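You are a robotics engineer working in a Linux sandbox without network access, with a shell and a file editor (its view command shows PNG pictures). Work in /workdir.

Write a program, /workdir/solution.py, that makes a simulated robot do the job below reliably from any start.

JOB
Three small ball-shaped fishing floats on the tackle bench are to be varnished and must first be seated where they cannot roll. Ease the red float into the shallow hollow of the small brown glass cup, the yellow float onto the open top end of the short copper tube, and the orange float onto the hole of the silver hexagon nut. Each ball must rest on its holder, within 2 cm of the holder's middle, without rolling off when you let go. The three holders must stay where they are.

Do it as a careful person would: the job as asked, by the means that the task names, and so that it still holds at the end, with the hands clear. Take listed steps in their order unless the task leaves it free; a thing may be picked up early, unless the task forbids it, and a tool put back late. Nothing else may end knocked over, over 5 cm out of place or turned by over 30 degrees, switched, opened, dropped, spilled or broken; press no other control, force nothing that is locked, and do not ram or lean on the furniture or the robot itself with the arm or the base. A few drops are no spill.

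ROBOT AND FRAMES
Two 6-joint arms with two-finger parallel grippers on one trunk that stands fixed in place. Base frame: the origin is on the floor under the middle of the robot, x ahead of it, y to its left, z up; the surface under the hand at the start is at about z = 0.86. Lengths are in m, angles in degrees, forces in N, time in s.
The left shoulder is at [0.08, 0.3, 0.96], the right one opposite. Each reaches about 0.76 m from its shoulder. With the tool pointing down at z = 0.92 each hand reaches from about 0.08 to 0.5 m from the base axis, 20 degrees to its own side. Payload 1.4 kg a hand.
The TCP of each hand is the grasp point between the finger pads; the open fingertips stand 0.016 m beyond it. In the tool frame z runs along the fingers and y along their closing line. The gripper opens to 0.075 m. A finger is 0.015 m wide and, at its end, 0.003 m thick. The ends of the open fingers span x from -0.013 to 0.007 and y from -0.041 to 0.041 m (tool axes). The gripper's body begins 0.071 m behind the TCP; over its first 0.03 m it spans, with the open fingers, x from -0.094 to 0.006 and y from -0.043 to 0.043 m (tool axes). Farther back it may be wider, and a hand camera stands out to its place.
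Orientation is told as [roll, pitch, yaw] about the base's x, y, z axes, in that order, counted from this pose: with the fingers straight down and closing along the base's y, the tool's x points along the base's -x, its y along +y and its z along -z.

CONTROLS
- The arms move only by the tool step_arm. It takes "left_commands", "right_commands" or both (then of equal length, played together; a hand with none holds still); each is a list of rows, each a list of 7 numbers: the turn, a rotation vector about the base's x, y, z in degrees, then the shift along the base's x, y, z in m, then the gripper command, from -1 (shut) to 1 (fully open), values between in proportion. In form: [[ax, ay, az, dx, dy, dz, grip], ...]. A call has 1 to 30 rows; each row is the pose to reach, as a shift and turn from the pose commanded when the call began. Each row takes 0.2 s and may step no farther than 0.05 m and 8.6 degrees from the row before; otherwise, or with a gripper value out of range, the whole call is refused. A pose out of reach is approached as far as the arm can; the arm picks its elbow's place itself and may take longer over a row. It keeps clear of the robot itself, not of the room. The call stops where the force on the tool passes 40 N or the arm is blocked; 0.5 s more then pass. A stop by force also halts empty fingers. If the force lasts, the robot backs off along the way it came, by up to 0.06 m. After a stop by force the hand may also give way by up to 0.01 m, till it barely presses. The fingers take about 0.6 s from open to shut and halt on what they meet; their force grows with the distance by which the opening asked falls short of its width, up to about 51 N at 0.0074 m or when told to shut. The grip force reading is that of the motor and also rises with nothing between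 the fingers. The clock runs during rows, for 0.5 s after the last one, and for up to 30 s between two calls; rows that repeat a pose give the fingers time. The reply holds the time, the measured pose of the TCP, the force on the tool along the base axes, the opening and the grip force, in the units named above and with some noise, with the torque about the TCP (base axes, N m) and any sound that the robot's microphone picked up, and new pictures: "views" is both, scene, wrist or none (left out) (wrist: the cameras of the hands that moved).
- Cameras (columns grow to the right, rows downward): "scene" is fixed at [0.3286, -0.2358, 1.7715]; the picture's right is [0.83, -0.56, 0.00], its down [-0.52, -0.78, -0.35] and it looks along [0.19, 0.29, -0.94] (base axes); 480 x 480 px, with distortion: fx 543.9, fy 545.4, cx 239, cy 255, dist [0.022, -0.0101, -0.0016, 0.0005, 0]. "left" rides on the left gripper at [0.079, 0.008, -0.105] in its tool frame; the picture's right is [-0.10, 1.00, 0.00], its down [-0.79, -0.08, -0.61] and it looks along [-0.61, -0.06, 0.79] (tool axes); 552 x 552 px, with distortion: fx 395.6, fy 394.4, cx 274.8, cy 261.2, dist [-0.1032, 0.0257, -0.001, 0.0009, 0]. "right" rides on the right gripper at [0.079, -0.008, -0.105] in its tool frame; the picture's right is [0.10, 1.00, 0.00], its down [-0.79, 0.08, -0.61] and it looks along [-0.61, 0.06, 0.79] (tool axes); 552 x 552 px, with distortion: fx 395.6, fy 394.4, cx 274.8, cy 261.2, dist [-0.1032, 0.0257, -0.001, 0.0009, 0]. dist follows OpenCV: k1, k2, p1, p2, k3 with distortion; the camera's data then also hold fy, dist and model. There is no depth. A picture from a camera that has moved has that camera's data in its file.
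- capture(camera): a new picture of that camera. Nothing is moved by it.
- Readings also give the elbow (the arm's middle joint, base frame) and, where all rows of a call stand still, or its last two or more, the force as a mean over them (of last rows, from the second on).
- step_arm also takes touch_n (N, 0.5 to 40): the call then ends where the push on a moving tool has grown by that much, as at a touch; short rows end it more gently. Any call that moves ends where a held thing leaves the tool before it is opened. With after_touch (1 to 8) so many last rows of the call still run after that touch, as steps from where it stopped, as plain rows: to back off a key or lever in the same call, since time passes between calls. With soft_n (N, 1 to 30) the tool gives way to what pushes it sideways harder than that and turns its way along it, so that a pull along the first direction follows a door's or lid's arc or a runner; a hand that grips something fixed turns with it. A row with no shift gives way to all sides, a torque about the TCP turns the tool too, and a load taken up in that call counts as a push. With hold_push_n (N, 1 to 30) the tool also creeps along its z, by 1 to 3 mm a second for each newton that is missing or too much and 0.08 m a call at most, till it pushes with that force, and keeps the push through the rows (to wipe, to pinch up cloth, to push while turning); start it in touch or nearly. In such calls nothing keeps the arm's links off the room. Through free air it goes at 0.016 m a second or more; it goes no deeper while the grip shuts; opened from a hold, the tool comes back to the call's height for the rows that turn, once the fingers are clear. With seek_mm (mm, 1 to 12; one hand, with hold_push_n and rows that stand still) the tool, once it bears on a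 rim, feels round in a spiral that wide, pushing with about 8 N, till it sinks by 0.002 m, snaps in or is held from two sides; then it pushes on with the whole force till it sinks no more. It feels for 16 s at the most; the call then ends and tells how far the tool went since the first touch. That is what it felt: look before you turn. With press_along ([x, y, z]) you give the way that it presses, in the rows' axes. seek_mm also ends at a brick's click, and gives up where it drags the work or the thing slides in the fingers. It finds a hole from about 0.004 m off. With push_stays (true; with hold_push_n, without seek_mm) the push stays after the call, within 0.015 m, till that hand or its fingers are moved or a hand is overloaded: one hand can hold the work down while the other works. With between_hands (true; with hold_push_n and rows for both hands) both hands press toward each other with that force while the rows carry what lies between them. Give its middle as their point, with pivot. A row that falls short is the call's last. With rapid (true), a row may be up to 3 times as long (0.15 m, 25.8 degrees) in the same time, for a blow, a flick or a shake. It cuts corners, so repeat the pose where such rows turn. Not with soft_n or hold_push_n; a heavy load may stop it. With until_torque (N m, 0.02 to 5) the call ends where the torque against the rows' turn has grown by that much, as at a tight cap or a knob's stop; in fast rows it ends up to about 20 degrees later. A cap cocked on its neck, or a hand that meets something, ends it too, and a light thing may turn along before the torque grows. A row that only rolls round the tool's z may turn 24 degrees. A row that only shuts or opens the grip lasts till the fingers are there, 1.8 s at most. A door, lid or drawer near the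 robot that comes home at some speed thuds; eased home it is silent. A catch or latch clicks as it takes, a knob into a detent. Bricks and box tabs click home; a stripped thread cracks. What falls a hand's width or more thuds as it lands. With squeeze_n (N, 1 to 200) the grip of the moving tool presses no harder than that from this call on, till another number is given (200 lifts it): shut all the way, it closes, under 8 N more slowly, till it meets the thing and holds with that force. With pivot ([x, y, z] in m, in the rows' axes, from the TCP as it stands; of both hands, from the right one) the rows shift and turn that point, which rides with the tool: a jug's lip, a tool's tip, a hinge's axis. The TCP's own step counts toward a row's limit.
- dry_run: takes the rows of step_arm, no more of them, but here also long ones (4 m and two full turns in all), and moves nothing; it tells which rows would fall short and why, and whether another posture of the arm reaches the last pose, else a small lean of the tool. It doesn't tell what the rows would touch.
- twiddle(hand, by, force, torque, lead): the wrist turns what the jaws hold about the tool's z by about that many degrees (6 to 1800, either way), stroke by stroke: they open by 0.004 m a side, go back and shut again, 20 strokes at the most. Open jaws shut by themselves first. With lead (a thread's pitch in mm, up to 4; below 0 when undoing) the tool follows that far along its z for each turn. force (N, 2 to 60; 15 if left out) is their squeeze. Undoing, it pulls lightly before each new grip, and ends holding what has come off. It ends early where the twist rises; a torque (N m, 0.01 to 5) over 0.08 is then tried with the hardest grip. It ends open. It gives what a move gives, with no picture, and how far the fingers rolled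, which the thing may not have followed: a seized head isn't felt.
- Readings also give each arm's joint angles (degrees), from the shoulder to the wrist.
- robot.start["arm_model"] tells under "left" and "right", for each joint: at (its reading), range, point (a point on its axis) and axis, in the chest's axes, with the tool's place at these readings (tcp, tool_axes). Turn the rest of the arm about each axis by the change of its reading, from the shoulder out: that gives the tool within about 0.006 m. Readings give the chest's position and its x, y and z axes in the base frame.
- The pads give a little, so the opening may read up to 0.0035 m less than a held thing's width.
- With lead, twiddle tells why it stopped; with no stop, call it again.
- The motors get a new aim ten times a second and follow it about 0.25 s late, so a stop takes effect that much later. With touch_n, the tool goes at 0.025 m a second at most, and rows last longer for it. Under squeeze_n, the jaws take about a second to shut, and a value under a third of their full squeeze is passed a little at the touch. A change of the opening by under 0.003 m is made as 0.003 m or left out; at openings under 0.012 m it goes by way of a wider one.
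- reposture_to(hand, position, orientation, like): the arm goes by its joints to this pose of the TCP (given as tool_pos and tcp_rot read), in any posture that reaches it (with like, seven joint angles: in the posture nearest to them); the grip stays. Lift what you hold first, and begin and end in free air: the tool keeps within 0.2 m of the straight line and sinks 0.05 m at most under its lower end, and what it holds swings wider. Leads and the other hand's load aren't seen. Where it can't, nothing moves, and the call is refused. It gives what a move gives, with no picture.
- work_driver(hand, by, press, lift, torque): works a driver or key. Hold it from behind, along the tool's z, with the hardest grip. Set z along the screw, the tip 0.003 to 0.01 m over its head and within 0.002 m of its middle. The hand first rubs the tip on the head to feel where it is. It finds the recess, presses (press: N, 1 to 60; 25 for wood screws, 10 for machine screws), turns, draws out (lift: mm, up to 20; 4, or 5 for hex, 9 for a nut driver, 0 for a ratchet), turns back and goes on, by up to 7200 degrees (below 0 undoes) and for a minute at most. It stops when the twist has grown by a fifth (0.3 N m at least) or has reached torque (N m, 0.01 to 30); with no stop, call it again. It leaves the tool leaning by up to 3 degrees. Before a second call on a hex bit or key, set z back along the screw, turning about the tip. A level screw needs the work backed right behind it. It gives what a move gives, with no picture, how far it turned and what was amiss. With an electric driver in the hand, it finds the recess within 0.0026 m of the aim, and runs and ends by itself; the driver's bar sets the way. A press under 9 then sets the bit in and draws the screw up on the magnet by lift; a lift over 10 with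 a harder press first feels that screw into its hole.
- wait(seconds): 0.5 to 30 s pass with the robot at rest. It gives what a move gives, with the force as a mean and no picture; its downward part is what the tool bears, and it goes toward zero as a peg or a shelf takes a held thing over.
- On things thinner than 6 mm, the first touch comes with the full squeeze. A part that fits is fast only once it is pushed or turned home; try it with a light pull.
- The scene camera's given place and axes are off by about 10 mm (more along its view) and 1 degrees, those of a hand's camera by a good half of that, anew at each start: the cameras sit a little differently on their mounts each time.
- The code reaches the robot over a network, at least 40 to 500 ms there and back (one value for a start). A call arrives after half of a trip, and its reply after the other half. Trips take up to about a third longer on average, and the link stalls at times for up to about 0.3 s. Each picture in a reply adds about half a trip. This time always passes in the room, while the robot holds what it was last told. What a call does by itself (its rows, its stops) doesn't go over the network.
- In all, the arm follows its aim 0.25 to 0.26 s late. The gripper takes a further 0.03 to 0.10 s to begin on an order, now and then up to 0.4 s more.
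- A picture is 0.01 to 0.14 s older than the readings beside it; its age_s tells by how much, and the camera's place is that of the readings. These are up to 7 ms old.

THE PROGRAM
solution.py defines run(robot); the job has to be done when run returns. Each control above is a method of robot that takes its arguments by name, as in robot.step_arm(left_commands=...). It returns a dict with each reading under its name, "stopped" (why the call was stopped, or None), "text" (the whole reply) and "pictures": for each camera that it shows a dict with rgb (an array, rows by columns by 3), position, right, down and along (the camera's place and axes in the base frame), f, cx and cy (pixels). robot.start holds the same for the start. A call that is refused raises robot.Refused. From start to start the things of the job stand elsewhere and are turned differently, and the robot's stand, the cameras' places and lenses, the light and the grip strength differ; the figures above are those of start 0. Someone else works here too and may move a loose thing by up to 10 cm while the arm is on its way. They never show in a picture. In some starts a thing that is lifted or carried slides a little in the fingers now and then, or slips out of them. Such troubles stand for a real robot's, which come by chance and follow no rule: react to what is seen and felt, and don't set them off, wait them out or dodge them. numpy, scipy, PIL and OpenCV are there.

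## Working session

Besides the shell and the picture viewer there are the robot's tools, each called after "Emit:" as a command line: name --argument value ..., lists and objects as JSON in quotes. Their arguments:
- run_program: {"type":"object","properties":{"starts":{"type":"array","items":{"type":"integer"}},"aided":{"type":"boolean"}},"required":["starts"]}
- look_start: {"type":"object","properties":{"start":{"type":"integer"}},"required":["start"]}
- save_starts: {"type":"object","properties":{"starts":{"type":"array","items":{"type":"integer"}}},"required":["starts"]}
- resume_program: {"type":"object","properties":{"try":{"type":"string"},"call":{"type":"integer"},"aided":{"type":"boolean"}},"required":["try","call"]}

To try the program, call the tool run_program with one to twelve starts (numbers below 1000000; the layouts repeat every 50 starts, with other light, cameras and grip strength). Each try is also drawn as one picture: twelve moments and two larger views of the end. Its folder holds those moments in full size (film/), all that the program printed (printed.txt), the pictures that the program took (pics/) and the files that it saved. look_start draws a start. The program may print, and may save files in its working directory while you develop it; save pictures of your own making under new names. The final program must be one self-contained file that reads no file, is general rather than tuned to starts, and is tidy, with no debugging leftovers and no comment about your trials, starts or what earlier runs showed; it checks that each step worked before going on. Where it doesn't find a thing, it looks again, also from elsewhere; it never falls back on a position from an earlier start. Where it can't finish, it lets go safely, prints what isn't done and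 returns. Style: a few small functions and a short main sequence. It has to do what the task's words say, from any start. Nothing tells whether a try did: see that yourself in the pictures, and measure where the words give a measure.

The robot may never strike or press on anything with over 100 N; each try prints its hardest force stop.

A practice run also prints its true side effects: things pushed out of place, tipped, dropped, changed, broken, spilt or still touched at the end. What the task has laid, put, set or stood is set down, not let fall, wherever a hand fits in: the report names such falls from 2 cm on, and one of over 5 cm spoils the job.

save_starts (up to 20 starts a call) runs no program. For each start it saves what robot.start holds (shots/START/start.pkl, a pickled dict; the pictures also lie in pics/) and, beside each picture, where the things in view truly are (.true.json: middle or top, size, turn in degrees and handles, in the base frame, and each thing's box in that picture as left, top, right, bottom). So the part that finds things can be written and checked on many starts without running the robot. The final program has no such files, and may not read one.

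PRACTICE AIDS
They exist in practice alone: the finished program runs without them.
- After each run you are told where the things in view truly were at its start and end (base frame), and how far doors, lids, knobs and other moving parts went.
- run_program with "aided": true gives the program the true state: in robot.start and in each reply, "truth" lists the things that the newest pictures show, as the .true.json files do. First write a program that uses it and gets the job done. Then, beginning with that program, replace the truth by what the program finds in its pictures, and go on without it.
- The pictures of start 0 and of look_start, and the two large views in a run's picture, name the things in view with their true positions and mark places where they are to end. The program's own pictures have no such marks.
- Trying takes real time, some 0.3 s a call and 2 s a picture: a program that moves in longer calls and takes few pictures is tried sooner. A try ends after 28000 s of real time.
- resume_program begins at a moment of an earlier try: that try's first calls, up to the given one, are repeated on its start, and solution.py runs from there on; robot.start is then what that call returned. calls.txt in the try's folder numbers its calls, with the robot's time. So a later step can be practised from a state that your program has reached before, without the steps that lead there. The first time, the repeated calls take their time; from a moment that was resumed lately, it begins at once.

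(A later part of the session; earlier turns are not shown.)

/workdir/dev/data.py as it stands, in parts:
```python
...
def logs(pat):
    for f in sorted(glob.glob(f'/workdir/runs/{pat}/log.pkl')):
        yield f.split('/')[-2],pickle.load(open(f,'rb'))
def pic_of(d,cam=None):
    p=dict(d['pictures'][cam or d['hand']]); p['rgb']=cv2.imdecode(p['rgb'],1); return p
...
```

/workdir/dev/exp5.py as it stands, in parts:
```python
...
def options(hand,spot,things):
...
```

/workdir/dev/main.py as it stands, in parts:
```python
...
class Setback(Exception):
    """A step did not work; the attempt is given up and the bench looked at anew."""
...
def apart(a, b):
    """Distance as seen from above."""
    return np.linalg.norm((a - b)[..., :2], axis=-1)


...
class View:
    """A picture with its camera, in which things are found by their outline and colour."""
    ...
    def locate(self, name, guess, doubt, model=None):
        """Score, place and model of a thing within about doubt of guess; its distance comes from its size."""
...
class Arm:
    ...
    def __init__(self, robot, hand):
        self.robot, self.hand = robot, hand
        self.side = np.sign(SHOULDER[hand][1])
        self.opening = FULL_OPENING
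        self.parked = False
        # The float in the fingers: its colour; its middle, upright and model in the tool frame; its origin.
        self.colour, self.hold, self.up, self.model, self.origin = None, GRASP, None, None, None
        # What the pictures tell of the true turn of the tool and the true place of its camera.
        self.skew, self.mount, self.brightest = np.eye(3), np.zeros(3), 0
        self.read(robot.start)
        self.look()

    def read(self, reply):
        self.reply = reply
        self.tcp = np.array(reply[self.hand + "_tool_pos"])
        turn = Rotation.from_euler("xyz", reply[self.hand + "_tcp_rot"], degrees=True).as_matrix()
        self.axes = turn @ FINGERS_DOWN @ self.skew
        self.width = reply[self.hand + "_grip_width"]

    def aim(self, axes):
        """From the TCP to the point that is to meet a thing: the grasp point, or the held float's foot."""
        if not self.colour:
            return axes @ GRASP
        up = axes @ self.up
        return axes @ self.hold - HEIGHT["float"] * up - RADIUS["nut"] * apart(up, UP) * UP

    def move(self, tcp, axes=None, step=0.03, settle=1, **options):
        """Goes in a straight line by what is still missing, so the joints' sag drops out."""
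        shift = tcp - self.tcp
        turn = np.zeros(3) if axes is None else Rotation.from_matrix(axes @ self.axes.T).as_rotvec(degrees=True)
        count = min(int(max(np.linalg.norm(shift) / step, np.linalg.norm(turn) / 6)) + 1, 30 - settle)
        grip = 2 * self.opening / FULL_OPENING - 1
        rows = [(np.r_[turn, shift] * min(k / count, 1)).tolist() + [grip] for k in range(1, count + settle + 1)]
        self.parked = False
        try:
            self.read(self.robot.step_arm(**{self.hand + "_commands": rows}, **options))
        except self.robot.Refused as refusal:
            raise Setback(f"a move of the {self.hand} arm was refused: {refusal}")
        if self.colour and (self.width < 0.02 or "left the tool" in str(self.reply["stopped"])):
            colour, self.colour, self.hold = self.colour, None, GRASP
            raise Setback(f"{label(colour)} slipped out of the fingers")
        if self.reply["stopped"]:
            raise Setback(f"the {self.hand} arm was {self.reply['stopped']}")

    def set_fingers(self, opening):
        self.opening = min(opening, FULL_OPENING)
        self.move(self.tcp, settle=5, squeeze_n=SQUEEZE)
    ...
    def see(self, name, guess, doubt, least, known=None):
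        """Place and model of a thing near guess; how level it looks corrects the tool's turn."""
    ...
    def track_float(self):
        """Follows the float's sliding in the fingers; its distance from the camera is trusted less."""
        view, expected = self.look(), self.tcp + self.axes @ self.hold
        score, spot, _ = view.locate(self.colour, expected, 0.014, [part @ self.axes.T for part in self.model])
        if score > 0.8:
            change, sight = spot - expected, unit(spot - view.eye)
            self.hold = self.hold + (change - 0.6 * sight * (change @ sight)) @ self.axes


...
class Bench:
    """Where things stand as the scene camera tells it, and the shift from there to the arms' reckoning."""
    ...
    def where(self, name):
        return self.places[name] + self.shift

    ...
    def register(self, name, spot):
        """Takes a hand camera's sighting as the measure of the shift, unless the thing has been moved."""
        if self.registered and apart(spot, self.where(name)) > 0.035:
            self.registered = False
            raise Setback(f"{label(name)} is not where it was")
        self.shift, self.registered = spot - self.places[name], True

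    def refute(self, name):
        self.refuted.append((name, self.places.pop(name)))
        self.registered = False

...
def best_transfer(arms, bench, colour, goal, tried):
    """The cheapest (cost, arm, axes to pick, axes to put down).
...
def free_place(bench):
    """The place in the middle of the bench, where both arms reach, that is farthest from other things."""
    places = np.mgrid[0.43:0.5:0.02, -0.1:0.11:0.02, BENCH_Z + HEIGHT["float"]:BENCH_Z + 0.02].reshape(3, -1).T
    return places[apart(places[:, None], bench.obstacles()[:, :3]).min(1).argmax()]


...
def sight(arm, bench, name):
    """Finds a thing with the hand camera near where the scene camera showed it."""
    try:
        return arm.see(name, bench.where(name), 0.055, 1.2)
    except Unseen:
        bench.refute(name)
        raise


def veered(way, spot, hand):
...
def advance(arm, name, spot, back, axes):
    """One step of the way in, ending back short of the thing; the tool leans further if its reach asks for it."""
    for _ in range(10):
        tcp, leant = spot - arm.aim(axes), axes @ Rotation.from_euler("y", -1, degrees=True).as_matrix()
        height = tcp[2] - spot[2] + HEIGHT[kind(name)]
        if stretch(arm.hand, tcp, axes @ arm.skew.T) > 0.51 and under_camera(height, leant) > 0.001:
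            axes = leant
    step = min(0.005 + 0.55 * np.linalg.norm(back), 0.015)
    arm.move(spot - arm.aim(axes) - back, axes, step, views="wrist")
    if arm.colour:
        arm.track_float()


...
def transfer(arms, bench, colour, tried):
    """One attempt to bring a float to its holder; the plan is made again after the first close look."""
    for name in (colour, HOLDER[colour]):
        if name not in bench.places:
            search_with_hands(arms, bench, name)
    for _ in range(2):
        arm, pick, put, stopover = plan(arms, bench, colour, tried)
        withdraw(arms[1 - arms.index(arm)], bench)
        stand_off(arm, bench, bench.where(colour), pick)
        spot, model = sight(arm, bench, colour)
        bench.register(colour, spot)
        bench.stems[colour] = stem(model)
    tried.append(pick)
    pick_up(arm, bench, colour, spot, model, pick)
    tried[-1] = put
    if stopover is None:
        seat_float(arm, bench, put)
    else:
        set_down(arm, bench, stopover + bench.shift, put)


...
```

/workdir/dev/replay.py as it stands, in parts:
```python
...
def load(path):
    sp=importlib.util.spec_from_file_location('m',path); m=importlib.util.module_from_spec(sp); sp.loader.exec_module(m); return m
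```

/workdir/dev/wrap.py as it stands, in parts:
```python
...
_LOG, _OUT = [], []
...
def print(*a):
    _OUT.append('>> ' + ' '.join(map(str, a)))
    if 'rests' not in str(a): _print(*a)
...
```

```bash
cd /workdir && export OMP_NUM_THREADS=1 OPENBLAS_NUM_THREADS=1 && cat dev/data.py && cat > dev/slide.py <<'E'
import sys,pickle,numpy as np,cv2
sys.path.insert(0,'/workdir/dev')
from scipy.spatial.transform import Rotation as R
np.set_printoptions(precision=1,suppress=True,linewidth=220)
L=pickle.load(open(f'/workdir/runs/{sys.argv[1]}/log.pkl','rb')); a,b=int(sys.argv[2]),int(sys.argv[3])
ims=[]
for i in range(a,b+1):
    tag,d=L[i]; h=d.get('hand')
    if not h: continue
    tcp=np.array(d[h+'_tool_pos']); ax=R.from_euler('xyz',d[h+'_tcp_rot'],degrees=True).as_matrix()@np.diag([-1,1,-1.])
    bs=[t for t in d.get('truth',[]) if t['name']=='bobber']
    s=''
    if bs:
        t=min(bs,key=lambda t:np.linalg.norm(np.array(t['centre'])-tcp)); s='ball-in-tool %s tilt %s centre %s'%((np.array(t['centre'])-tcp)@ax*1000,t['tilt'],t['centre'])
    print(i,tag,'w %.4f'%d[h+'_grip_width'],'gf',d[h+'_grasp_force'],s)
    if h in d['pictures']:
        im=cv2.imdecode(d['pictures'][h]['rgb'],1)[...,::-1].copy(); cv2.putText(im,str(i),(5,25),0,0.8,(255,255,255),2); ims.append(im)
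while len(ims)%3: ims.append(ims[0]*0)
cv2.imwrite('/workdir/dev/v.png',np.vstack([np.hstack(ims[k:k+3]) for k in range(0,len(ims),3)]))
E
python dev/slide.py 017_start54 52 70
```

```text
import pickle,glob,cv2,numpy as np
def logs(pat):
    for f in sorted(glob.glob(f'/workdir/runs/{pat}/log.pkl')):
        yield f.split('/')[-2],pickle.load(open(f,'rb'))
def pic_of(d,cam=None):
    p=dict(d['pictures'][cam or d['hand']]); p['rgb']=cv2.imdecode(p['rgb'],1); return p
def sheet(ims,cols,out):
    ims=list(ims)
    while len(ims)%cols: ims.append(np.zeros_like(ims[0]))
    cv2.imwrite(out,np.vstack([np.hstack(ims[k:k+cols]) for k in range(0,len(ims),cols)])[...,::-1])
52 pick_up/close_in/advance w 0.0570 gf 0.1 ball-in-tool [ 2.3  3.6 16.7] tilt 0 centre [0.414, 0.048, 0.876]
53 pick_up/close_in/advance w 0.0570 gf 0.0 ball-in-tool [ 5.   4.  10.5] tilt 0 centre [0.414, 0.048, 0.876]
54 pick_up/set_fingers w 0.0300 gf 12.5 ball-in-tool [6.7 4.5 9.2] tilt 0 centre [0.415, 0.048, 0.877]
55 pick_up/rise w 0.0295 gf 10.8 ball-in-tool [19.   4.8 19.6] tilt 12 centre [0.421, 0.044, 0.954]
56 seat_float/stand_off w 0.0293 gf 10.0 ball-in-tool [18.9  3.3 21.8] tilt 2 centre [0.452, 0.032, 0.973]
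57 seat_float/close_in/advance w 0.0293 gf 10.1 ball-in-tool [19.2  3.8 21.5] tilt 2 centre [0.47, 0.044, 0.935]
58 seat_float/close_in/advance w 0.0293 gf 9.8 ball-in-tool [19.6  7.1 22.1] tilt 2 centre [0.497, 0.026, 0.892]
59 withdraw/set_down/rise w 0.0293 gf 10.1 ball-in-tool [20.1  5.7 23. ] tilt 7 centre [0.501, 0.021, 0.948]
60 withdraw/set_down/rise w 0.0293 gf 9.6 ball-in-tool [20.8  5.9 22.8] tilt 8 centre [0.501, 0.021, 0.961]
61 withdraw/set_down/stand_off w 0.0293 gf 10.2 ball-in-tool [20.8  5.6 24.7] tilt 5 centre [0.358, 0.087, 0.968]
62 withdraw/set_down w 0.0293 gf 9.8 ball-in-tool [20.9  6.8 24.2] tilt 5 centre [0.365, 0.083, 0.925]
63 withdraw/set_down w 0.0293 gf 9.5 ball-in-tool [20.9  6.6 24.2] tilt 4 centre [0.387, 0.067, 0.88]
64 withdraw/set_down w 0.0293 gf 9.9 ball-in-tool [20.8  7.3 22.6] tilt 2 centre [0.409, 0.053, 0.877]
65 withdraw/set_down w 0.0293 gf 9.9 ball-in-tool [20.2  7.7 21.3] tilt 1 centre [0.421, 0.045, 0.877]
66 withdraw/set_down w 0.0294 gf 9.6 ball-in-tool [20.6  7.4 19.6] tilt 0 centre [0.429, 0.039, 0.876]
67 withdraw/set_down/let_go/set_fingers w 0.0523 gf 0.1 ball-in-tool [-9.6  6.4 17. ] tilt 0 centre [0.429, 0.039, 0.876]
68 withdraw/clear_away/rise w 0.0524 gf 0.2 ball-in-tool [54.4 13.  77.3] tilt 0 centre [0.429, 0.039, 0.876]
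69 withdraw/clear_away/rise w 0.0524 gf 0.0 ball-in-tool [76.5 15.7 88. ] tilt 0 centre [0.429, 0.039, 0.876]
70 withdraw/clear_away/park w 0.0750 gf 0.0 ball-in-tool [ -57.  -356.3  132.4] tilt 0 centre [0.556, 0.166, 0.91]
```

View /workdir/dev/v.png

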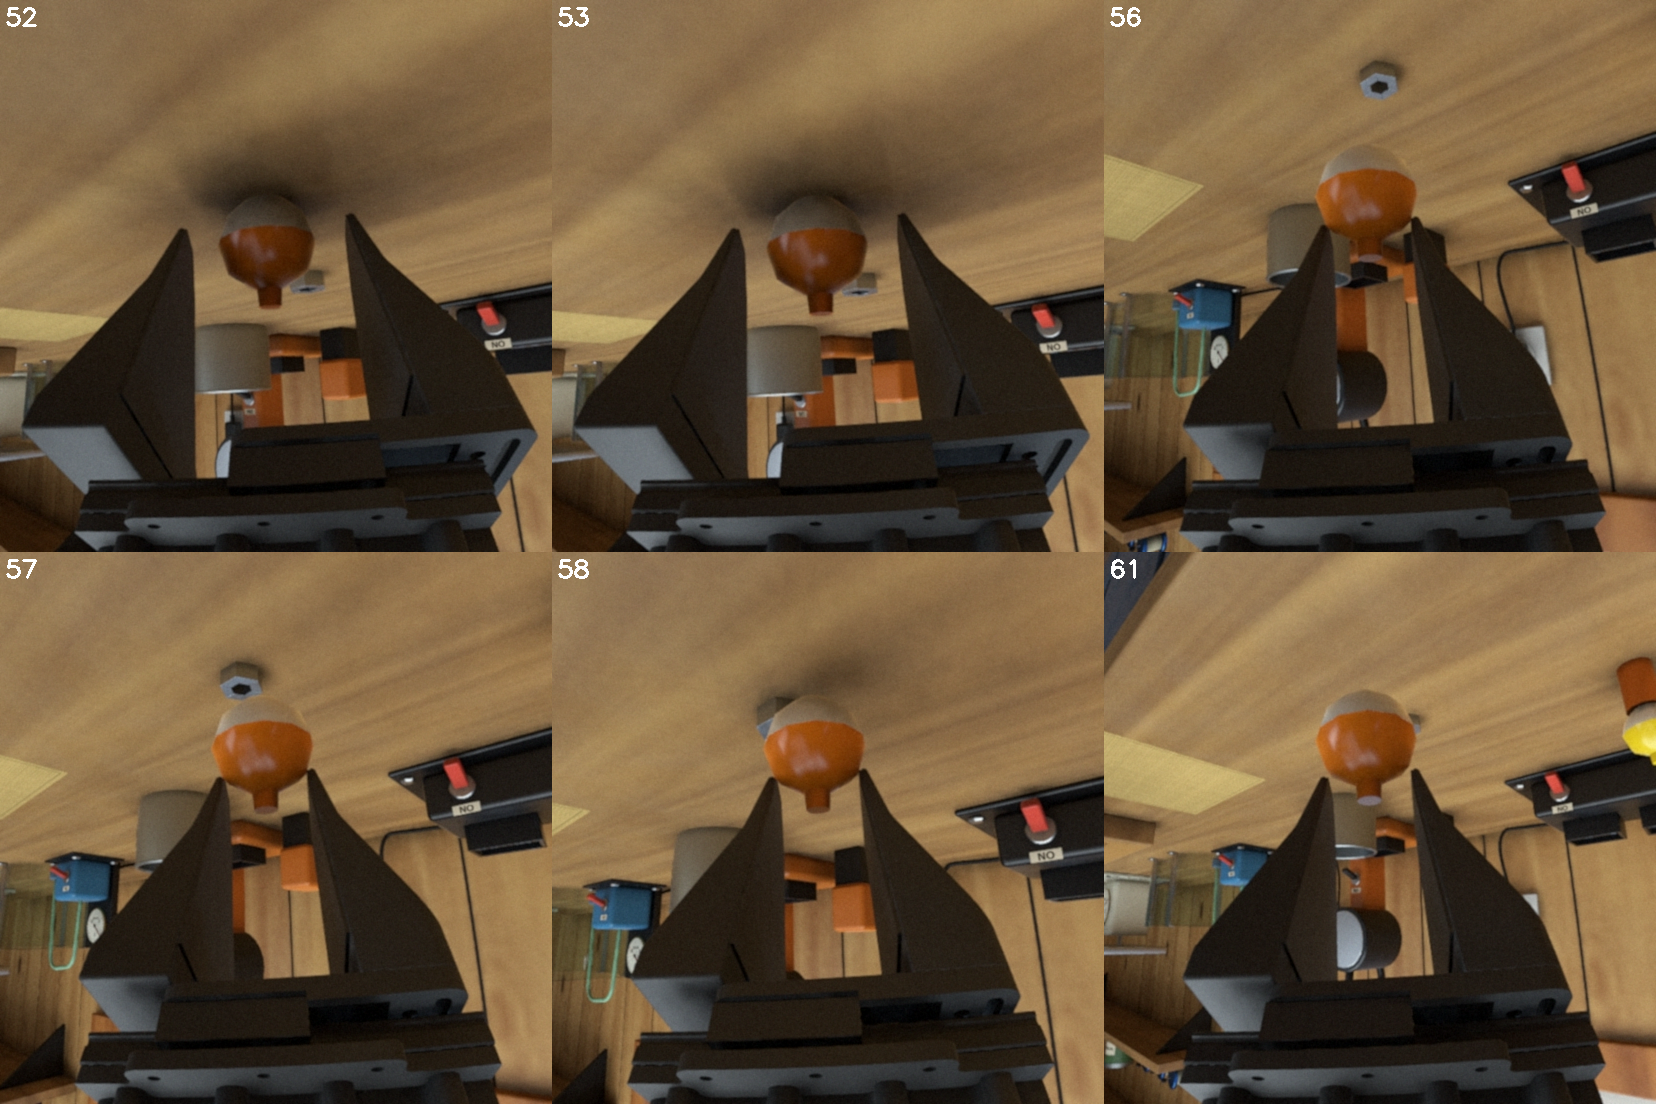

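```bash
cd /workdir && export OMP_NUM_THREADS=1 OPENBLAS_NUM_THREADS=1 && cat > dev/slides.py <<'E'
import sys,pickle,numpy as np,cv2
sys.path.insert(0,'/workdir/dev')
from data import logs
from scipy.spatial.transform import Rotation as R
np.set_printoptions(precision=1,suppress=True,linewidth=220)
S={}
for pat in sys.argv[1:]:
  for name,L in logs(pat):
    prev=None
    for i,(tag,d) in enumerate(L):
        h=d.get('hand')
        if not h or 'state' not in d: continue
        col=d['state']['colour']
        if not col and 'pick_up/set_fingers' not in tag: prev=None; continue
        tcp=np.array(d[h+'_tool_pos']); ax=R.from_euler('xyz',d[h+'_tcp_rot'],degrees=True).as_matrix()@np.diag([-1,1,-1.])
        bs=[t for t in d.get('truth',[]) if t['name']=='bobber']
        if not bs: continue
        t=min(bs,key=lambda t:np.linalg.norm(np.array(t['centre'])-tcp)); b=(np.array(t['centre'])-tcp)@ax*1000
        if prev is not None and np.linalg.norm(b-prev)>6.5: print(name,i,tag,col,'jump',b-prev,'w',d[h+'_grip_width'],'tilt',t['tilt'],d['stopped'])
        prev=b
        for n in d.get('notes',[]):
            if n[0]=='loc' and n[1]==col: S.setdefault(col,[]).append((n[2],name,i))
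for c,v in S.items():
    a=np.array([x[0] for x in v]); print(c,len(a),np.percentile(a,[0,1,5,25,50,75,100]).round(2).tolist(),[(round(float(x[0]),2),)+x[1:] for x in sorted(v)[:6]])
E
python dev/slides.py '01[1-7]_*'
```

```text
013_start3 40 seat_float/stand_off yellow jump [ 117.8 -147.5   38.2] w 0.0 tilt 90 stopped in row 7 (left hand): the held thing left the tool; the commanded pose is now the measured one
014_start10 24 seat_float/stand_off red jump [-4.1 -2.7 -4.4] w 0.0312 tilt 2 None
014_start16 24 seat_float/close_in yellow jump [-0.2  7.5  5.4] w 0.0314 tilt 6 None
014_start17 35 seat_float/stand_off yellow jump [-3.8 -8.6  1.6] w 0.0307 tilt 2 None
014_start17 37 seat_float/close_in yellow jump [ 4.   5.2 -4.7] w 0.0307 tilt 1 None
014_start17 38 seat_float/close_in yellow jump [ 5.4  7.9 -5.1] w 0.0307 tilt 1 None
014_start17 43 withdraw/set_down/stand_off yellow jump [-11.4  -2.6   6.7] w 0.0303 tilt 3 None
014_start17 63 seat_float/stand_off yellow jump [-6.5 -6.4  1.5] w 0.03 tilt 2 None
014_start18 36 pick_up/rise yellow jump [39.  32.5 50.8] w 0.0131 tilt 90 stopped in row 5 (left hand): the held thing left the tool; the commanded pose is now the measured one
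016_start17 16 seat_float/stand_off red jump [ 1.3  1.9 -6.8] w 0.0314 tilt 4 None
016_start17 38 seat_float/stand_off yellow jump [-4.6 -5.8  2.1] w 0.0314 tilt 6 None
016_start9 14 pick_up/rise red jump [ 8.3 -1.5  6.5] w 0.0302 tilt 6 None
017_start52 37 seat_float/stand_off yellow jump [ 4.3  8.4 -1.6] w 0.03 tilt 2 None
017_start54 55 pick_up/rise orange jump [12.3  0.4 10.4] w 0.0295 tilt 12 None
017_start55 16 seat_float/stand_off red jump [-9.1 -5.8 -1.3] w 0.0316 tilt 2 None
017_start55 37 seat_float/stand_off yellow jump [-4.8 -7.  -1. ] w 0.0313 tilt 2 None
017_start56 45 seat_float/stand_off yellow jump [ 2.7  6.  -2.5] w 0.0301 tilt 0 None
red 129 [1.42, 1.45, 1.51, 1.65, 1.72, 1.81, 2.19] [(1.42, '017_start51', 20), (1.45, '017_start51', 19), (1.47, '016_start9', 17), (1.49, '014_start11', 19), (1.49, '017_start57', 20), (1.49, '017_start51', 17)]
yellow 138 [1.34, 1.4, 1.5, 1.7, 1.83, 1.95, 2.23] [(1.34, '013_start3', 73), (1.4, '017_start54', 37), (1.4, '017_start54', 39), (1.41, '013_start3', 71), (1.43, '013_start3', 70), (1.43, '013_start3', 72)]
orange 138 [-0.05, 0.22, 1.18, 1.42, 1.56, 1.65, 1.91] [(-0.05, '014_start19', 58), (-0.03, '014_start19', 57), (0.63, '017_start54', 58), (0.65, '014_start19', 56), (0.72, '017_start54', 57), (1.1, '017_start64', 68)]
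```

```bash
cd /workdir/dev && export OMP_NUM_THREADS=1 OPENBLAS_NUM_THREADS=1 && cat > trk.py <<'E'
import sys,time,numpy as np
from data import *
import main as M
np.set_printoptions(precision=1,suppress=True,linewidth=220)
D=[];T=[0,0];H=[]
for pat in sys.argv[1:]:
  for name,L in logs(pat):
    for i,(tag,d) in enumerate(L):
        notes=d.get('notes',[])
        if tag=='seat_float/stand_off' and notes: H.append((notes[0][3]-notes[0][6])*1000)
        if not d.get('state',{}).get('colour') or 'advance' not in tag or not notes: continue
        n=notes[0]
        if n[1]!=d['state']['colour'] or (i%3 and name!='017_start54'): continue
        v=M.View(pic_of(d)); v.eye,v.axes=n[4],n[5]
        t=time.time(); a=v.locate(n[1],n[6],0.014,n[8]); T[0]+=time.time()-t
        t=time.time(); b=v.locate(n[1],n[6],0.028,n[8]); T[1]+=time.time()-t
        D.append((b[1]-a[1])*1000)
        if np.linalg.norm(D[-1])>1.5: print(name,i,n[1],'%.2f %.2f'%(a[0],b[0]),(a[1]-n[6])*1000,(b[1]-n[6])*1000)
D=np.array(D); print(len(D),np.array(T)/len(D)*1000,np.median(np.linalg.norm(D,axis=1)))
H=np.array(H); print('holder offsets',np.sort(np.hypot(H[:,0],H[:,1]))[-8:],np.sort(abs(H[:,2]))[-8:])
E
python trk.py '016_*' '017_*'
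```

```text
017_start54 57 orange 0.72 1.47 [-4.5  2.2 -6.9] [ -1.4   0.9 -16.9]
017_start54 58 orange 0.63 1.58 [  1.2   1.7 -10.2] [ -1.4   1.1 -17. ]
96 [105.5 317. ] 0.07262297832241996
holder offsets [ 8.2  9.1  9.3  9.3  9.9 10.4 10.7 14.7] [4.2 4.4 4.9 5.  6.  6.4 6.5 9.9]
```

```bash
cd /workdir/dev && cp main.py main_v3.py && python - <<'E'
s=open('main.py').read()
def rep(a,b):
    global s
    assert s.count(a)==1,(a,s.count(a)); s=s.replace(a,b)
rep('''        self.parked = False
        try:
''','''        self.parked = False
        if self.colour:
            options["views"] = "wrist"
        try:
''')
rep('''            raise Setback(f"the {self.hand} arm was {self.reply['stopped']}")
''','''            raise Setback(f"the {self.hand} arm was {self.reply['stopped']}")
        if self.colour:
            self.track_float()
''')
rep('''    arm.move(spot - arm.aim(axes) - back, axes, step, views="wrist")
    if arm.colour:
        arm.track_float()
''','''    arm.move(spot - arm.aim(axes) - back, axes, step, views="wrist")
''')
rep("expected, 0.014, [part","expected, 0.028, [part")
rep('''    try:
        return arm.see(name, bench.where(name), 0.055, 1.2)
    except Unseen:
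        bench.refute(name)
        raise
''','''    try:
        spot, model = arm.see(name, bench.where(name), 0.055, 1.2)
    except Unseen:
        bench.refute(name)
        raise
    bench.register(name, spot)
    return spot, model
''')
rep('''        spot, model = sight(arm, bench, colour)
        bench.register(colour, spot)
''','''        spot, model = sight(arm, bench, colour)
''')
rep("apart(spot, self.where(name)) > 0.035","apart(spot, self.where(name)) > 0.03")
open('main.py','w').write(s)
E
grep -n "score > 0.8" main.py; cd /workdir; grep -h "locate .* moved" runs/016_start9/out.txt | sed -n 8,24p
```

```text
416:        if score > 0.8:
    locate red 1.96 moved [-0.1 -0.1  0.2]
    locate red 1.75 moved [-0.4  0.9  0.6]
    locate red 1.70 moved [ 0.6  0.2 -0.3]
    locate red 1.64 moved [0.1 0.4 0.3]
    locate red 1.64 moved [0.  0.1 0. ]
    locate cup 2.54 moved [-0.2  0.5  0.8]
    locate cup 2.54 moved [-0.3 -0.1  0.2]
    locate red 1.65 moved [-2.3 -1.  -9.8]
    locate cup 2.45 moved [-2.7  3.7 -0.1]
    locate cup 2.47 moved [-0.1 -0.  -0.1]
    locate red 1.47 moved [-0.6 -0.2  0.2]
    locate cup 2.24 moved [-0.6 -0.4  0.3]
    locate cup 2.26 moved [-0.1 -0.   0. ]
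    locate red 1.78 moved [-0.4 -0.5  0.2]
    locate cup 1.86 moved [ 0.8 -1.9 -0.5]
    locate red 1.64 moved [-1.1 -0.4  0.2]
    locate cup 1.70 moved [ 0.3 -0.6 -0.2]
```

```bash
cd /workdir && cat > dev/x_faults.py <<'E'


# ---- practice-only: exercise fallback branches
_sv, _pl, _N = Bench.survey, plan, {'n': 0, 'relay': 0, 'off': 0}
def _survey(b):
    _sv(b); _N['n'] += 1
    if _N['n'] == 1:
        b.places.pop('red'); b.places.pop('cup')
    if 'red' in b.seated and not _N['off']:
        _N['off'] = 1; b.places['tube'] = b.places['tube'] + [-0.02, -0.045, 0]
Bench.survey = _survey
def plan(arms, bench, colour, tried):
    if colour == 'orange' and _N['relay'] < 2:
        _N['relay'] += 1
        stop = free_place(bench); _OUT.append('    stopover %s' % stop)
        return *best_transfer(arms, bench, colour, stop, tried)[1:], stop
    return _pl(arms, bench, colour, tried)
E
cat dev/main.py dev/wrap.py dev/x_faults.py > solution.py
```

```text
(no output)
```

Emit:
run_program --starts '[102,111,112,115]' --aided true

```text
start 102: the program ran to its end; ended at 325 s after 121 calls; force stops 0; side effects: none; picture: runs/018_start102/film.png
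truly, at the start (base frame, m): bobber middle [0.412, -0.013, 0.876], turned -110.0 degrees; copper coupler middle [0.564, 0.179, 0.877], turned 173.0 degrees; bobber middle [0.516, 0.002, 0.876], turned 141.0 degrees; caster cup middle [0.557, -0.097, 0.866], turned 81.0 degrees; bobber middle [0.425, -0.22, 0.876], turned -5.0 degrees; hex nut middle [0.658, -0.183, 0.865], turned 58.0 degrees; reel cloth middle [0.42, -0.36, 0.86], its own corners [[0.513, -0.457, 0.86], [0.506, -0.257, 0.86], [0.327, -0.263, 0.86], [0.334, -0.463, 0.86]], 100% lying open; paint brush middle [0.441, 0.23, 0.868], turned 90.0 degrees; sanding block middle [0.481, 0.45, 0.875], turned 90.0 degrees; spooler crank middle [0.62, 0.366, 0.977], turned to 0.0 degrees (shut 0.0, open 360.0); varnish tin middle [0.691, -0.31, 0.895], turned 0.0 degrees; battery pack middle [0.77, -0.19, 0.905], turned 0.0 degrees; middle second tackle chest drawer middle [0.565, 0.305, 0.517], slid to 0.0 (shut 0.0, open 0.385); charger switch middle [0.7, 0.01, 0.879], turned to -0.0 degrees (shut 0.0, open 50.0); battery pack middle [0.82, 0.33, 0.905], turned 0.0 degrees; battery pack middle [0.82, 0.25, 0.905], turned 0.0 degrees
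truly, at the end (base frame, m): bobber middle [0.563, 0.179, 0.91], turned -71.0 degrees; copper coupler middle [0.564, 0.179, 0.877], turned 173.0 degrees; bobber middle [0.559, -0.098, 0.888], turned 133.0 degrees; caster cup middle [0.557, -0.097, 0.866], turned 81.0 degrees; bobber middle [0.655, -0.186, 0.886], turned 3.0 degrees; hex nut middle [0.658, -0.183, 0.865], turned 58.0 degrees; reel cloth middle [0.42, -0.36, 0.86], its own corners [[0.513, -0.457, 0.86], [0.506, -0.257, 0.86], [0.327, -0.263, 0.86], [0.334, -0.463, 0.86]], 100% lying open; sanding block middle [0.481, 0.45, 0.875], turned 90.0 degrees; paint brush middle [0.441, 0.23, 0.868], turned 90.0 degrees; spooler crank middle [0.62, 0.366, 0.977], turned to 0.0 degrees (shut 0.0, open 360.0); dock sign middle [0.42, -0.73, 0.88], turned -90.0 degrees; aerator switch middle [0.66, -0.625, 0.891], turned to -0.0 degrees (shut 0.0, open 50.0); varnish tin middle [0.691, -0.31, 0.895], turned 0.0 degrees
truly, parts that move: spooler crank turns from 0 (shut) to 360 (open) degrees: 0 at the start, 0 to 0 on the way, 0 at the end; middle second tackle chest drawer slides from 0 (shut) to 385 (open) mm: 0 at the start, 0 to 0 on the way, 0 at the end; charger switch turns from 0 (shut) to 50 (open) degrees: -0 at the start, -0 to -0 on the way, -0 at the end; right second tackle chest drawer slides from 0 (shut) to 385 (open) mm: 0 at the start, 0 to 0 on the way, 0 at the end; middle top tackle chest drawer slides from 0 (shut) to 385 (open) mm: 0 at the start, 0 to 0 on the way, 0 at the end; aerator switch turns from 0 (shut) to 50 (open) degrees: -0 at the start, -0 to -0 on the way, -0 at the end; right top tackle chest drawer slides from 0 (shut) to 385 (open) mm: 0 at the start, 0 to 0 on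 the way, 0 at the end; dock lamp switch turns from 0 (shut) to 50 (open) degrees: -0 at the start, -0 to -0 on the way, -0 at the end
Setback: the red float is nowhere to be seen
Setback: the right hand's camera does not see the red float
Setback: the tube is not where it was

start 111: the program ran to its end; ended at 324 s after 130 calls; force stops 0; side effects: none; picture: runs/018_start111/film.png
truly, at the start (base frame, m): bobber middle [0.482, 0.096, 0.876], turned 97.0 degrees; copper coupler middle [0.539, 0.126, 0.877], turned 23.0 degrees; bobber middle [0.426, -0.005, 0.876], turned -79.0 degrees; caster cup middle [0.656, 0.13, 0.866], turned 139.0 degrees; bobber middle [0.569, -0.077, 0.876], turned 15.0 degrees; hex nut middle [0.53, -0.195, 0.865], turned -11.0 degrees; paint brush middle [0.47, 0.28, 0.868], turned 90.0 degrees; reel cloth middle [0.47, -0.31, 0.86], its own corners [[0.563, -0.407, 0.86], [0.556, -0.207, 0.86], [0.377, -0.213, 0.86], [0.384, -0.413, 0.86]], 100% lying open; sanding block middle [0.51, 0.5, 0.875], turned 90.0 degrees; middle top tackle chest drawer middle [0.615, 0.355, 0.702], slid to 0.0 (shut 0.0, open 0.385); varnish tin middle [0.72, -0.26, 0.895], turned 0.0 degrees; right top tackle chest drawer middle [0.614, -0.059, 0.703], slid to 0.0 (shut 0.0, open 0.385); charger switch middle [0.75, 0.06, 0.879], turned to -0.0 degrees (shut 0.0, open 50.0); middle second tackle chest drawer middle [0.615, 0.355, 0.517], slid to 0.0 (shut 0.0, open 0.385); dock lamp switch middle [0.835, -0.36, 0.938], turned to -0.0 degrees (shut 0.0, open 50.0)
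truly, at the end (base frame, m): bobber middle [0.538, 0.125, 0.91], turned 104.0 degrees; copper coupler middle [0.539, 0.126, 0.877], turned 23.0 degrees; bobber middle [0.656, 0.128, 0.888], turned -75.0 degrees; caster cup middle [0.656, 0.13, 0.866], turned 139.0 degrees; bobber middle [0.534, -0.192, 0.886], turned 24.0 degrees; hex nut middle [0.53, -0.195, 0.865], turned -11.0 degrees; paint brush middle [0.47, 0.28, 0.868], turned 90.0 degrees; reel cloth middle [0.47, -0.31, 0.86], its own corners [[0.563, -0.407, 0.86], [0.556, -0.207, 0.86], [0.377, -0.213, 0.86], [0.384, -0.413, 0.86]], 100% lying open; dock sign middle [0.47, -0.68, 0.88], turned -90.0 degrees; middle top tackle chest drawer middle [0.615, 0.355, 0.702], slid to 0.0 (shut 0.0, open 0.385)
truly, parts that move: middle top tackle chest drawer slides from 0 (shut) to 385 (open) mm: 0 at the start, 0 to 0 on the way, 0 at the end; right top tackle chest drawer slides from 0 (shut) to 385 (open) mm: 0 at the start, 0 to 0 on the way, 0 at the end; charger switch turns from 0 (shut) to 50 (open) degrees: -0 at the start, -0 to -0 on the way, -0 at the end; middle second tackle chest drawer slides from 0 (shut) to 385 (open) mm: 0 at the start, 0 to 0 on the way, 0 at the end; dock lamp switch turns from 0 (shut) to 50 (open) degrees: -0 at the start, -0 to -0 on the way, -0 at the end; spooler crank turns from 0 (shut) to 360 (open) degrees: 0 at the start, 0 to 0 on the way, 0 at the end; right second tackle chest drawer slides from 0 (shut) to 385 (open) mm: 0 at the start, 0 to 0 on the way, 0 at the end
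Setback: the cup is not where it was
Setback: the tube is not where it was

start 112: the program ran to its end; ended at 331 s after 118 calls; force stops 0; side effects: none; picture: runs/018_start112/film.png
truly, at the start (base frame, m): bobber middle [0.518, 0.061, 0.876], turned -14.0 degrees; copper coupler middle [0.658, 0.117, 0.877], turned 50.0 degrees; bobber middle [0.456, 0.003, 0.876], turned -83.0 degrees; caster cup middle [0.611, 0.035, 0.866], turned -101.0 degrees; bobber middle [0.408, -0.213, 0.876], turned 33.0 degrees; hex nut middle [0.713, -0.129, 0.865], turned -164.0 degrees; reel cloth middle [0.42, -0.36, 0.86], its own corners [[0.513, -0.457, 0.86], [0.506, -0.257, 0.86], [0.327, -0.263, 0.86], [0.334, -0.463, 0.86]], 100% lying open; paint brush middle [0.471, 0.23, 0.868], turned 90.0 degrees; sanding block middle [0.505, 0.45, 0.875], turned 90.0 degrees; spooler crank middle [0.62, 0.366, 0.977], turned to 0.0 degrees (shut 0.0, open 360.0); varnish tin middle [0.721, -0.31, 0.895], turned 0.0 degrees; battery pack middle [0.77, -0.19, 0.905], turned 0.0 degrees; charger switch middle [0.7, 0.01, 0.879], turned to -0.0 degrees (shut 0.0, open 50.0); battery pack middle [0.82, 0.33, 0.905], turned 0.0 degrees; battery pack middle [0.82, 0.25, 0.905], turned 0.0 degrees
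truly, at the end (base frame, m): bobber middle [0.662, 0.115, 0.91], turned 10.0 degrees; copper coupler middle [0.658, 0.117, 0.877], turned 50.0 degrees; bobber middle [0.614, 0.034, 0.888], turned -81.0 degrees; caster cup middle [0.611, 0.035, 0.866], turned -101.0 degrees; bobber middle [0.714, -0.129, 0.886], turned 33.0 degrees; reel cloth middle [0.42, -0.36, 0.86], its own corners [[0.513, -0.457, 0.86], [0.506, -0.257, 0.86], [0.327, -0.263, 0.86], [0.334, -0.463, 0.86]], 100% lying open; sanding block middle [0.505, 0.45, 0.875], turned 90.0 degrees; paint brush middle [0.471, 0.23, 0.868], turned 90.0 degrees; spooler crank middle [0.62, 0.366, 0.977], turned to 0.0 degrees (shut 0.0, open 360.0); dock sign middle [0.42, -0.73, 0.88], turned -90.0 degrees; aerator switch middle [0.66, -0.625, 0.891], turned to -0.0 degrees (shut 0.0, open 50.0)
truly, parts that move: spooler crank turns from 0 (shut) to 360 (open) degrees: 0 at the start, 0 to 0 on the way, 0 at the end; charger switch turns from 0 (shut) to 50 (open) degrees: -0 at the start, -0 to -0 on the way, -0 at the end; middle top tackle chest drawer slides from 0 (shut) to 385 (open) mm: 0 at the start, 0 to 0 on the way, 0 at the end; aerator switch turns from 0 (shut) to 50 (open) degrees: -0 at the start, -0 to -0 on the way, -0 at the end; right top tackle chest drawer slides from 0 (shut) to 385 (open) mm: 0 at the start, 0 to 0 on the way, 0 at the end; right second tackle chest drawer slides from 0 (shut) to 385 (open) mm: 0 at the start, 0 to 0 on the way, 0 at the end; dock lamp switch turns from 0 (shut) to 50 (open) degrees: -0 at the start, -0 to -0 on the way, -0 at the end
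Setback: the left hand's camera does not see the red float
Setback: the tube is not where it was

start 115: the program ran to its end; ended at 296 s after 113 calls; force stops 0; side effects: none; picture: runs/018_start115/film.png
truly, at the start (base frame, m): bobber middle [0.503, -0.026, 0.876], turned 50.0 degrees; copper coupler middle [0.509, 0.214, 0.877], turned -121.0 degrees; bobber middle [0.389, 0.023, 0.876], turned -51.0 degrees; caster cup middle [0.587, 0.026, 0.866], turned 33.0 degrees; bobber middle [0.403, -0.195, 0.876], turned -94.0 degrees; hex nut middle [0.461, -0.193, 0.865], turned -105.0 degrees; reel cloth middle [0.42, -0.36, 0.86], its own corners [[0.513, -0.457, 0.86], [0.506, -0.257, 0.86], [0.327, -0.263, 0.86], [0.334, -0.463, 0.86]], 100% lying open; paint brush middle [0.38, 0.283, 0.868], turned 90.0 degrees; sanding block middle [0.42, 0.503, 0.875], turned 90.0 degrees; varnish tin middle [0.63, -0.257, 0.895], turned 0.0 degrees; right top tackle chest drawer middle [0.564, -0.109, 0.703], slid to 0.0 (shut 0.0, open 0.385); middle top tackle chest drawer middle [0.565, 0.305, 0.702], slid to 0.0 (shut 0.0, open 0.385); spooler crank middle [0.62, 0.366, 0.977], turned to 0.0 degrees (shut 0.0, open 360.0); dock lamp switch middle [0.745, -0.357, 0.938], turned to -0.0 degrees (shut 0.0, open 50.0); battery pack middle [0.77, -0.19, 0.905], turned 0.0 degrees; dock lamp middle [0.771, -0.328, 1.0], turned -90.0 degrees
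truly, at the end (base frame, m): bobber middle [0.509, 0.214, 0.91], turned 88.0 degrees; copper coupler middle [0.509, 0.214, 0.877], turned -121.0 degrees; bobber middle [0.588, 0.026, 0.888], turned -42.0 degrees; caster cup middle [0.587, 0.026, 0.866], turned 33.0 degrees; bobber middle [0.461, -0.193, 0.886], turned -84.0 degrees; sanding block middle [0.42, 0.503, 0.875], turned 90.0 degrees; reel cloth middle [0.42, -0.36, 0.86], its own corners [[0.513, -0.457, 0.86], [0.506, -0.257, 0.86], [0.327, -0.263, 0.86], [0.334, -0.463, 0.86]], 100% lying open; paint brush middle [0.38, 0.283, 0.868], turned 90.0 degrees; spooler crank middle [0.62, 0.366, 0.977], turned to 0.0 degrees (shut 0.0, open 360.0); dock sign middle [0.42, -0.73, 0.88], turned -90.0 degrees; varnish tin middle [0.63, -0.257, 0.895], turned 0.0 degrees; middle top tackle chest drawer middle [0.565, 0.305, 0.702], slid to 0.0 (shut 0.0, open 0.385); aerator switch middle [0.66, -0.625, 0.891], turned to -0.0 degrees (shut 0.0, open 50.0)
truly, parts that move: right top tackle chest drawer slides from 0 (shut) to 385 (open) mm: 0 at the start, 0 to 0 on the way, 0 at the end; middle top tackle chest drawer slides from 0 (shut) to 385 (open) mm: 0 at the start, 0 to 0 on the way, 0 at the end; spooler crank turns from 0 (shut) to 360 (open) degrees: 0 at the start, 0 to 0 on the way, 0 at the end; dock lamp switch turns from 0 (shut) to 50 (open) degrees: -0 at the start, -0 to -0 on the way, -0 at the end; aerator switch turns from 0 (shut) to 50 (open) degrees: -0 at the start, -0 to -0 on the way, -0 at the end; charger switch turns from 0 (shut) to 50 (open) degrees: -0 at the start, -0 to -0 on the way, -0 at the end; right second tackle chest drawer slides from 0 (shut) to 385 (open) mm: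 0 at the start, 0 to 0 on the way, 0 at the end
Setback: the tube is not where it was
```

```bash
cd /workdir && export OMP_NUM_THREADS=1 OPENBLAS_NUM_THREADS=1 && python dev/p4.py '018_*'; for s in 102 111 112; do echo == $s; awk '/pick_up/{exit} {print}' runs/018_start$s/out.txt | tail -n +5 | cut -c1-230 | head -48; done
```

```text
start111 126 r nut  lean 29 legs 5 miss [ 1.8  0.5  1.8] held [ 3.5  2.4  0.0] tilt 1 creep [ 2.3 -0.7  0.8] end [ 4.5  2.2  0.0] 0
12 held|miss|end mean [ 1.0 -0.3  0.8  0.8 -0.2  0.7  0.9 -0.4  0.0] sd [ 2.2  1.3  0.4  1.6  0.6  0.7  2.2  1.2  0.0]
== 102
    survey {'red': [0.523, -0.006, 0.876], 'cup': [0.563, -0.106, 0.872], 'yellow': [0.419, -0.019, 0.876], 'tube': [0.574, 0.17, 0.894], 'orange': [0.428, -0.226, 0.876], 'nut': [0.664, -0.193, 0.87]} seated set() shift [0. 0. 0.
6 search_with_hands l [0.2716, 0.1207, 1.0181] miss [-2.9  0.7 -1.9] w0.075 F[1.8, -0.7, 2.3] 
    locate red 1.30 moved [-0.8  1.8  1.5]
    locate red 1.35 moved [-8.6  6.3  4.7]
    locate red 1.59 moved [-7.   1.8 -3.1]
    locate red 0.86 moved [ 1.3 -1.2 -0.8]
7 search_with_hands l [0.337, 0.3233, 1.0204] miss [-1.9 -1.1  0.4] w0.075 F[-2.5, -0.4, -1.0] 
    locate red 1.24 moved [ 4.3 -1.2 -3.5]
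    locate red 1.24 moved [ 3.9 -1.5 -4.4]
    locate red 0.62 moved [-0.8  0.1 -2. ]
    locate red 0.79 moved [ 2.3  0.4 -0.6]
8 search_with_hands/park l [0.2946, 0.4301, 0.9926] miss [4.6 0.1 2.6] w0.075 F[-2.6, -2.7, -1.7] 
9 search_with_hands r [0.2717, -0.1217, 1.0193] miss [-2.8 -1.7 -0.7] w0.075 F[-1.4, -2.4, -2.9] 
    locate red 1.11 moved [-0.7  1.4  1.3]
    locate red 1.09 moved [1.6 1.7 0.2]
    locate red 1.07 moved [-0.4  1.6  2.2]
    locate red 1.03 moved [3.3 3.4 1.1]
10 search_with_hands r [0.3391, -0.3204, 1.0209] miss [0.2 4.  0.9] w0.075 F[-0.8, 1.9, -0.2] 
    locate red 1.21 moved [ 4.3  0.7 -2.7]
    locate red 1.21 moved [ 4.5  1.2 -2.3]
    locate red 0.96 moved [ 6.9  1.4 -3.3]
    locate red 1.07 moved [ 5.  -0.1 -2.4]
11 search_with_hands/park r [0.2942, -0.429, 0.9905] miss [4.2 1.  0.5] w0.075 F[-2.1, 2.9, -3.0] 
>> Setback: the red float is nowhere to be seen
    survey {'tube': [0.574, 0.17, 0.894], 'nut': [0.664, -0.193, 0.87], 'red': [0.523, -0.006, 0.876], 'cup': [0.563, -0.106, 0.872], 'yellow': [0.419, -0.019, 0.876], 'orange': [0.428, -0.226, 0.876]} seated set() shift [0. 0. 0.
    plan red cost 0.0 right (h32 l34) (h21 l34)
13 stand_off r [0.4573, -0.0497, 0.9625] miss [-4.6 -5.  -0.1] w0.075 F[-3.7, -3.5, -1.1] 
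    locate red 2.12 moved [-3.2  5.8 -1.9]
    locate red 2.26 moved [-0.3  0.5 -0.1]
    skew [ 2.5 -1.  -1.6] mount [-3.7 -4.3 -1.9] [-0. -0.  1.]
    plan red cost 0.0 right (h33 l34) (h21 l34)
14 stand_off r [0.463, -0.0372, 0.9638] miss [0.9 4.7 2.2] w0.075 F[-7.9, -4.2, -3.6] 
    locate red 2.23 moved [-1.7 -2.3  0.2]
    locate red 2.23 moved [ 0.6  0.5 -0.7]
    skew [ 2.5 -1.1 -1.7] mount [-3.8 -4.2 -2.1] [-0. -0.  1.]
== 111
    survey {'red': [0.423, -0.001, 0.876], 'cup': [0.646, 0.133, 0.872], 'yellow': [0.477, 0.098, 0.876], 'tube': [0.532, 0.128, 0.894], 'orange': [0.564, -0.07, 0.876], 'nut': [0.527, -0.185, 0.87]} seated set() shift [0. 0. 0.] 
6 search_with_hands l [0.2699, 0.1218, 1.0182] miss [-4.6  1.8 -1.8] w0.075 F[-1.1, 2.0, -2.2] 
    locate red 1.51 moved [ 3.  -3.  -3.2]
7 search_with_hands/park l [0.2921, 0.4254, 0.9917] miss [ 2.1 -4.6  1.7] w0.075 F[-2.9, -2.7, -2.1] 
8 search_with_hands l [0.2736, 0.1246, 1.0183] miss [-0.9  4.6 -1.7] w0.075 F[-1.3, 3.1, -2.9] 
    locate cup 2.81 moved [ 3.9 -0.8 -1.8]
9 search_with_hands/park l [0.2914, 0.4256, 0.9907] miss [ 1.4 -4.4  0.7] w0.075 F[-2.2, -2.3, -1.3] 
    plan red cost 1.0 left (h-41 l44) (h-28 l44)
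10 stand_off l [0.3838, 0.0208, 0.9626] miss [-1.3  7.3  0.8] w0.075 F[-4.2, 5.5, -1.3] 
    locate red 1.82 moved [-27.5  38.8  -0.3]
    locate red 2.09 moved [0.2 0.2 0. ]
    skew [ 1.2  0.3 -1.2] mount [1.9 4.2 0.3] [-0. -0.  1.]
    plan red cost 0.0 left (h-40 l36) (h-15 l36)
11 stand_off l [0.3691, 0.0354, 0.9612] miss [ 1.6 -3.3 -0.6] w0.075 F[-1.9, 1.8, -1.5] 
    locate red 2.14 moved [-1.3  0.1 -0.3]
    locate red 2.17 moved [ 0.5 -0.6 -0.6]
    skew [ 0.8 -0.  -0.9] mount [ 1.7  4.  -0.1] [-0. -0.  1.]
== 112
    survey {'red': [0.446, 0.006, 0.876], 'cup': [0.602, 0.034, 0.872], 'yellow': [0.509, 0.062, 0.876], 'tube': [0.649, 0.115, 0.894], 'orange': [0.393, -0.21, 0.876], 'nut': [0.7, -0.131, 0.87]} seated set() shift [0. 0. 0.] clu
6 search_with_hands l [0.2726, 0.1197, 1.0192] miss [-1.9 -0.3 -0.8] w0.075 F[0.1, 0.5, -0.2] 
    locate red 1.76 moved [ 0.8 -1.  -1. ]
7 search_with_hands/park l [0.2914, 0.4262, 0.9907] miss [ 1.4 -3.8  0.7] w0.075 F[-2.2, -2.4, -3.1] 
8 search_with_hands l [0.2735, 0.125, 1.0175] miss [-1.   5.  -2.5] w0.075 F[-1.5, 2.5, -2.4] 
    locate cup 1.26 moved [ 4.4 -0.3 -1.4]
    locate cup 1.16 moved [ 2.3 -2.7 -0.8]
    locate cup 1.06 moved [ 8.9  4.7 -0.9]
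    locate cup 0.92 moved [ 5.3 -3.5 -2.2]
9 search_with_hands l [0.3374, 0.3203, 1.0217] miss [-1.5 -4.1  1.7] w0.075 F[-1.5, -1.1, -2.5] 
    locate cup 3.05 moved [0.1 0.5 0.5]
10 search_with_hands/park l [0.2913, 0.4305, 0.9905] miss [1.3 0.5 0.5] w0.075 F[-3.2, -3.2, -2.7] 
    plan red cost 0.5 left (h-37 l40) (h-35 l40)
11 stand_off l [0.4298, 0.0215, 0.9644] miss [-0.9  4.7  2.3] w0.075 F[-3.0, 3.2, -1.4] 
    locate red 0.08 moved [-30.8  15.7 -36.1]
>> Setback: the left hand's camera does not see the red float
12 withdraw/clear_away/park l [0.2923, 0.4249, 0.9886] miss [ 2.3 -5.1 -1.4] w0.075 F[-4.9, -1.5, -3.1] 
    survey {'tube': [0.649, 0.115, 0.894], 'nut': [0.7, -0.131, 0.87], 'cup': [0.602, 0.034, 0.872], 'red': [0.408, 0.043, 0.876], 'yellow': [0.509, 0.062, 0.876], 'orange': [0.393, -0.21, 0.876]} seated set() shift [0. 0. 0.] clu
    plan red cost 0.3 left (h-36 l38) (h-36 l38)
14 stand_off l [0.3396, 0.0957, 0.9616] miss [-2.9  4.4 -0.7] w0.075 F[-1.5, 2.4, -1.0] 
    locate red 2.08 moved [ 11.9 -11.3   6.6]
    locate red 2.15 moved [ 0.  -0.1  0.2]
    skew [-0.1  1.6  0.1] mount [ 5.6 -3.5  1.8] [-0. -0.  1.]
    plan red cost 0.7 left (h-37 l40) (h-37 l40)
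15 stand_off l [0.3539, 0.082, 0.9721] miss [ 4.3 -2.2  5.9] w0.075 F[0.7, -0.7, 1.3] 
    locate red 2.22 moved [-0.3 -0.4  0.3]
    locate red 2.23 moved [-0.   0.  -0.1]
    skew [-0.1  1.7  0.1] mount [ 5.3 -3.2  1.8] [-0. -0.  1.]
```

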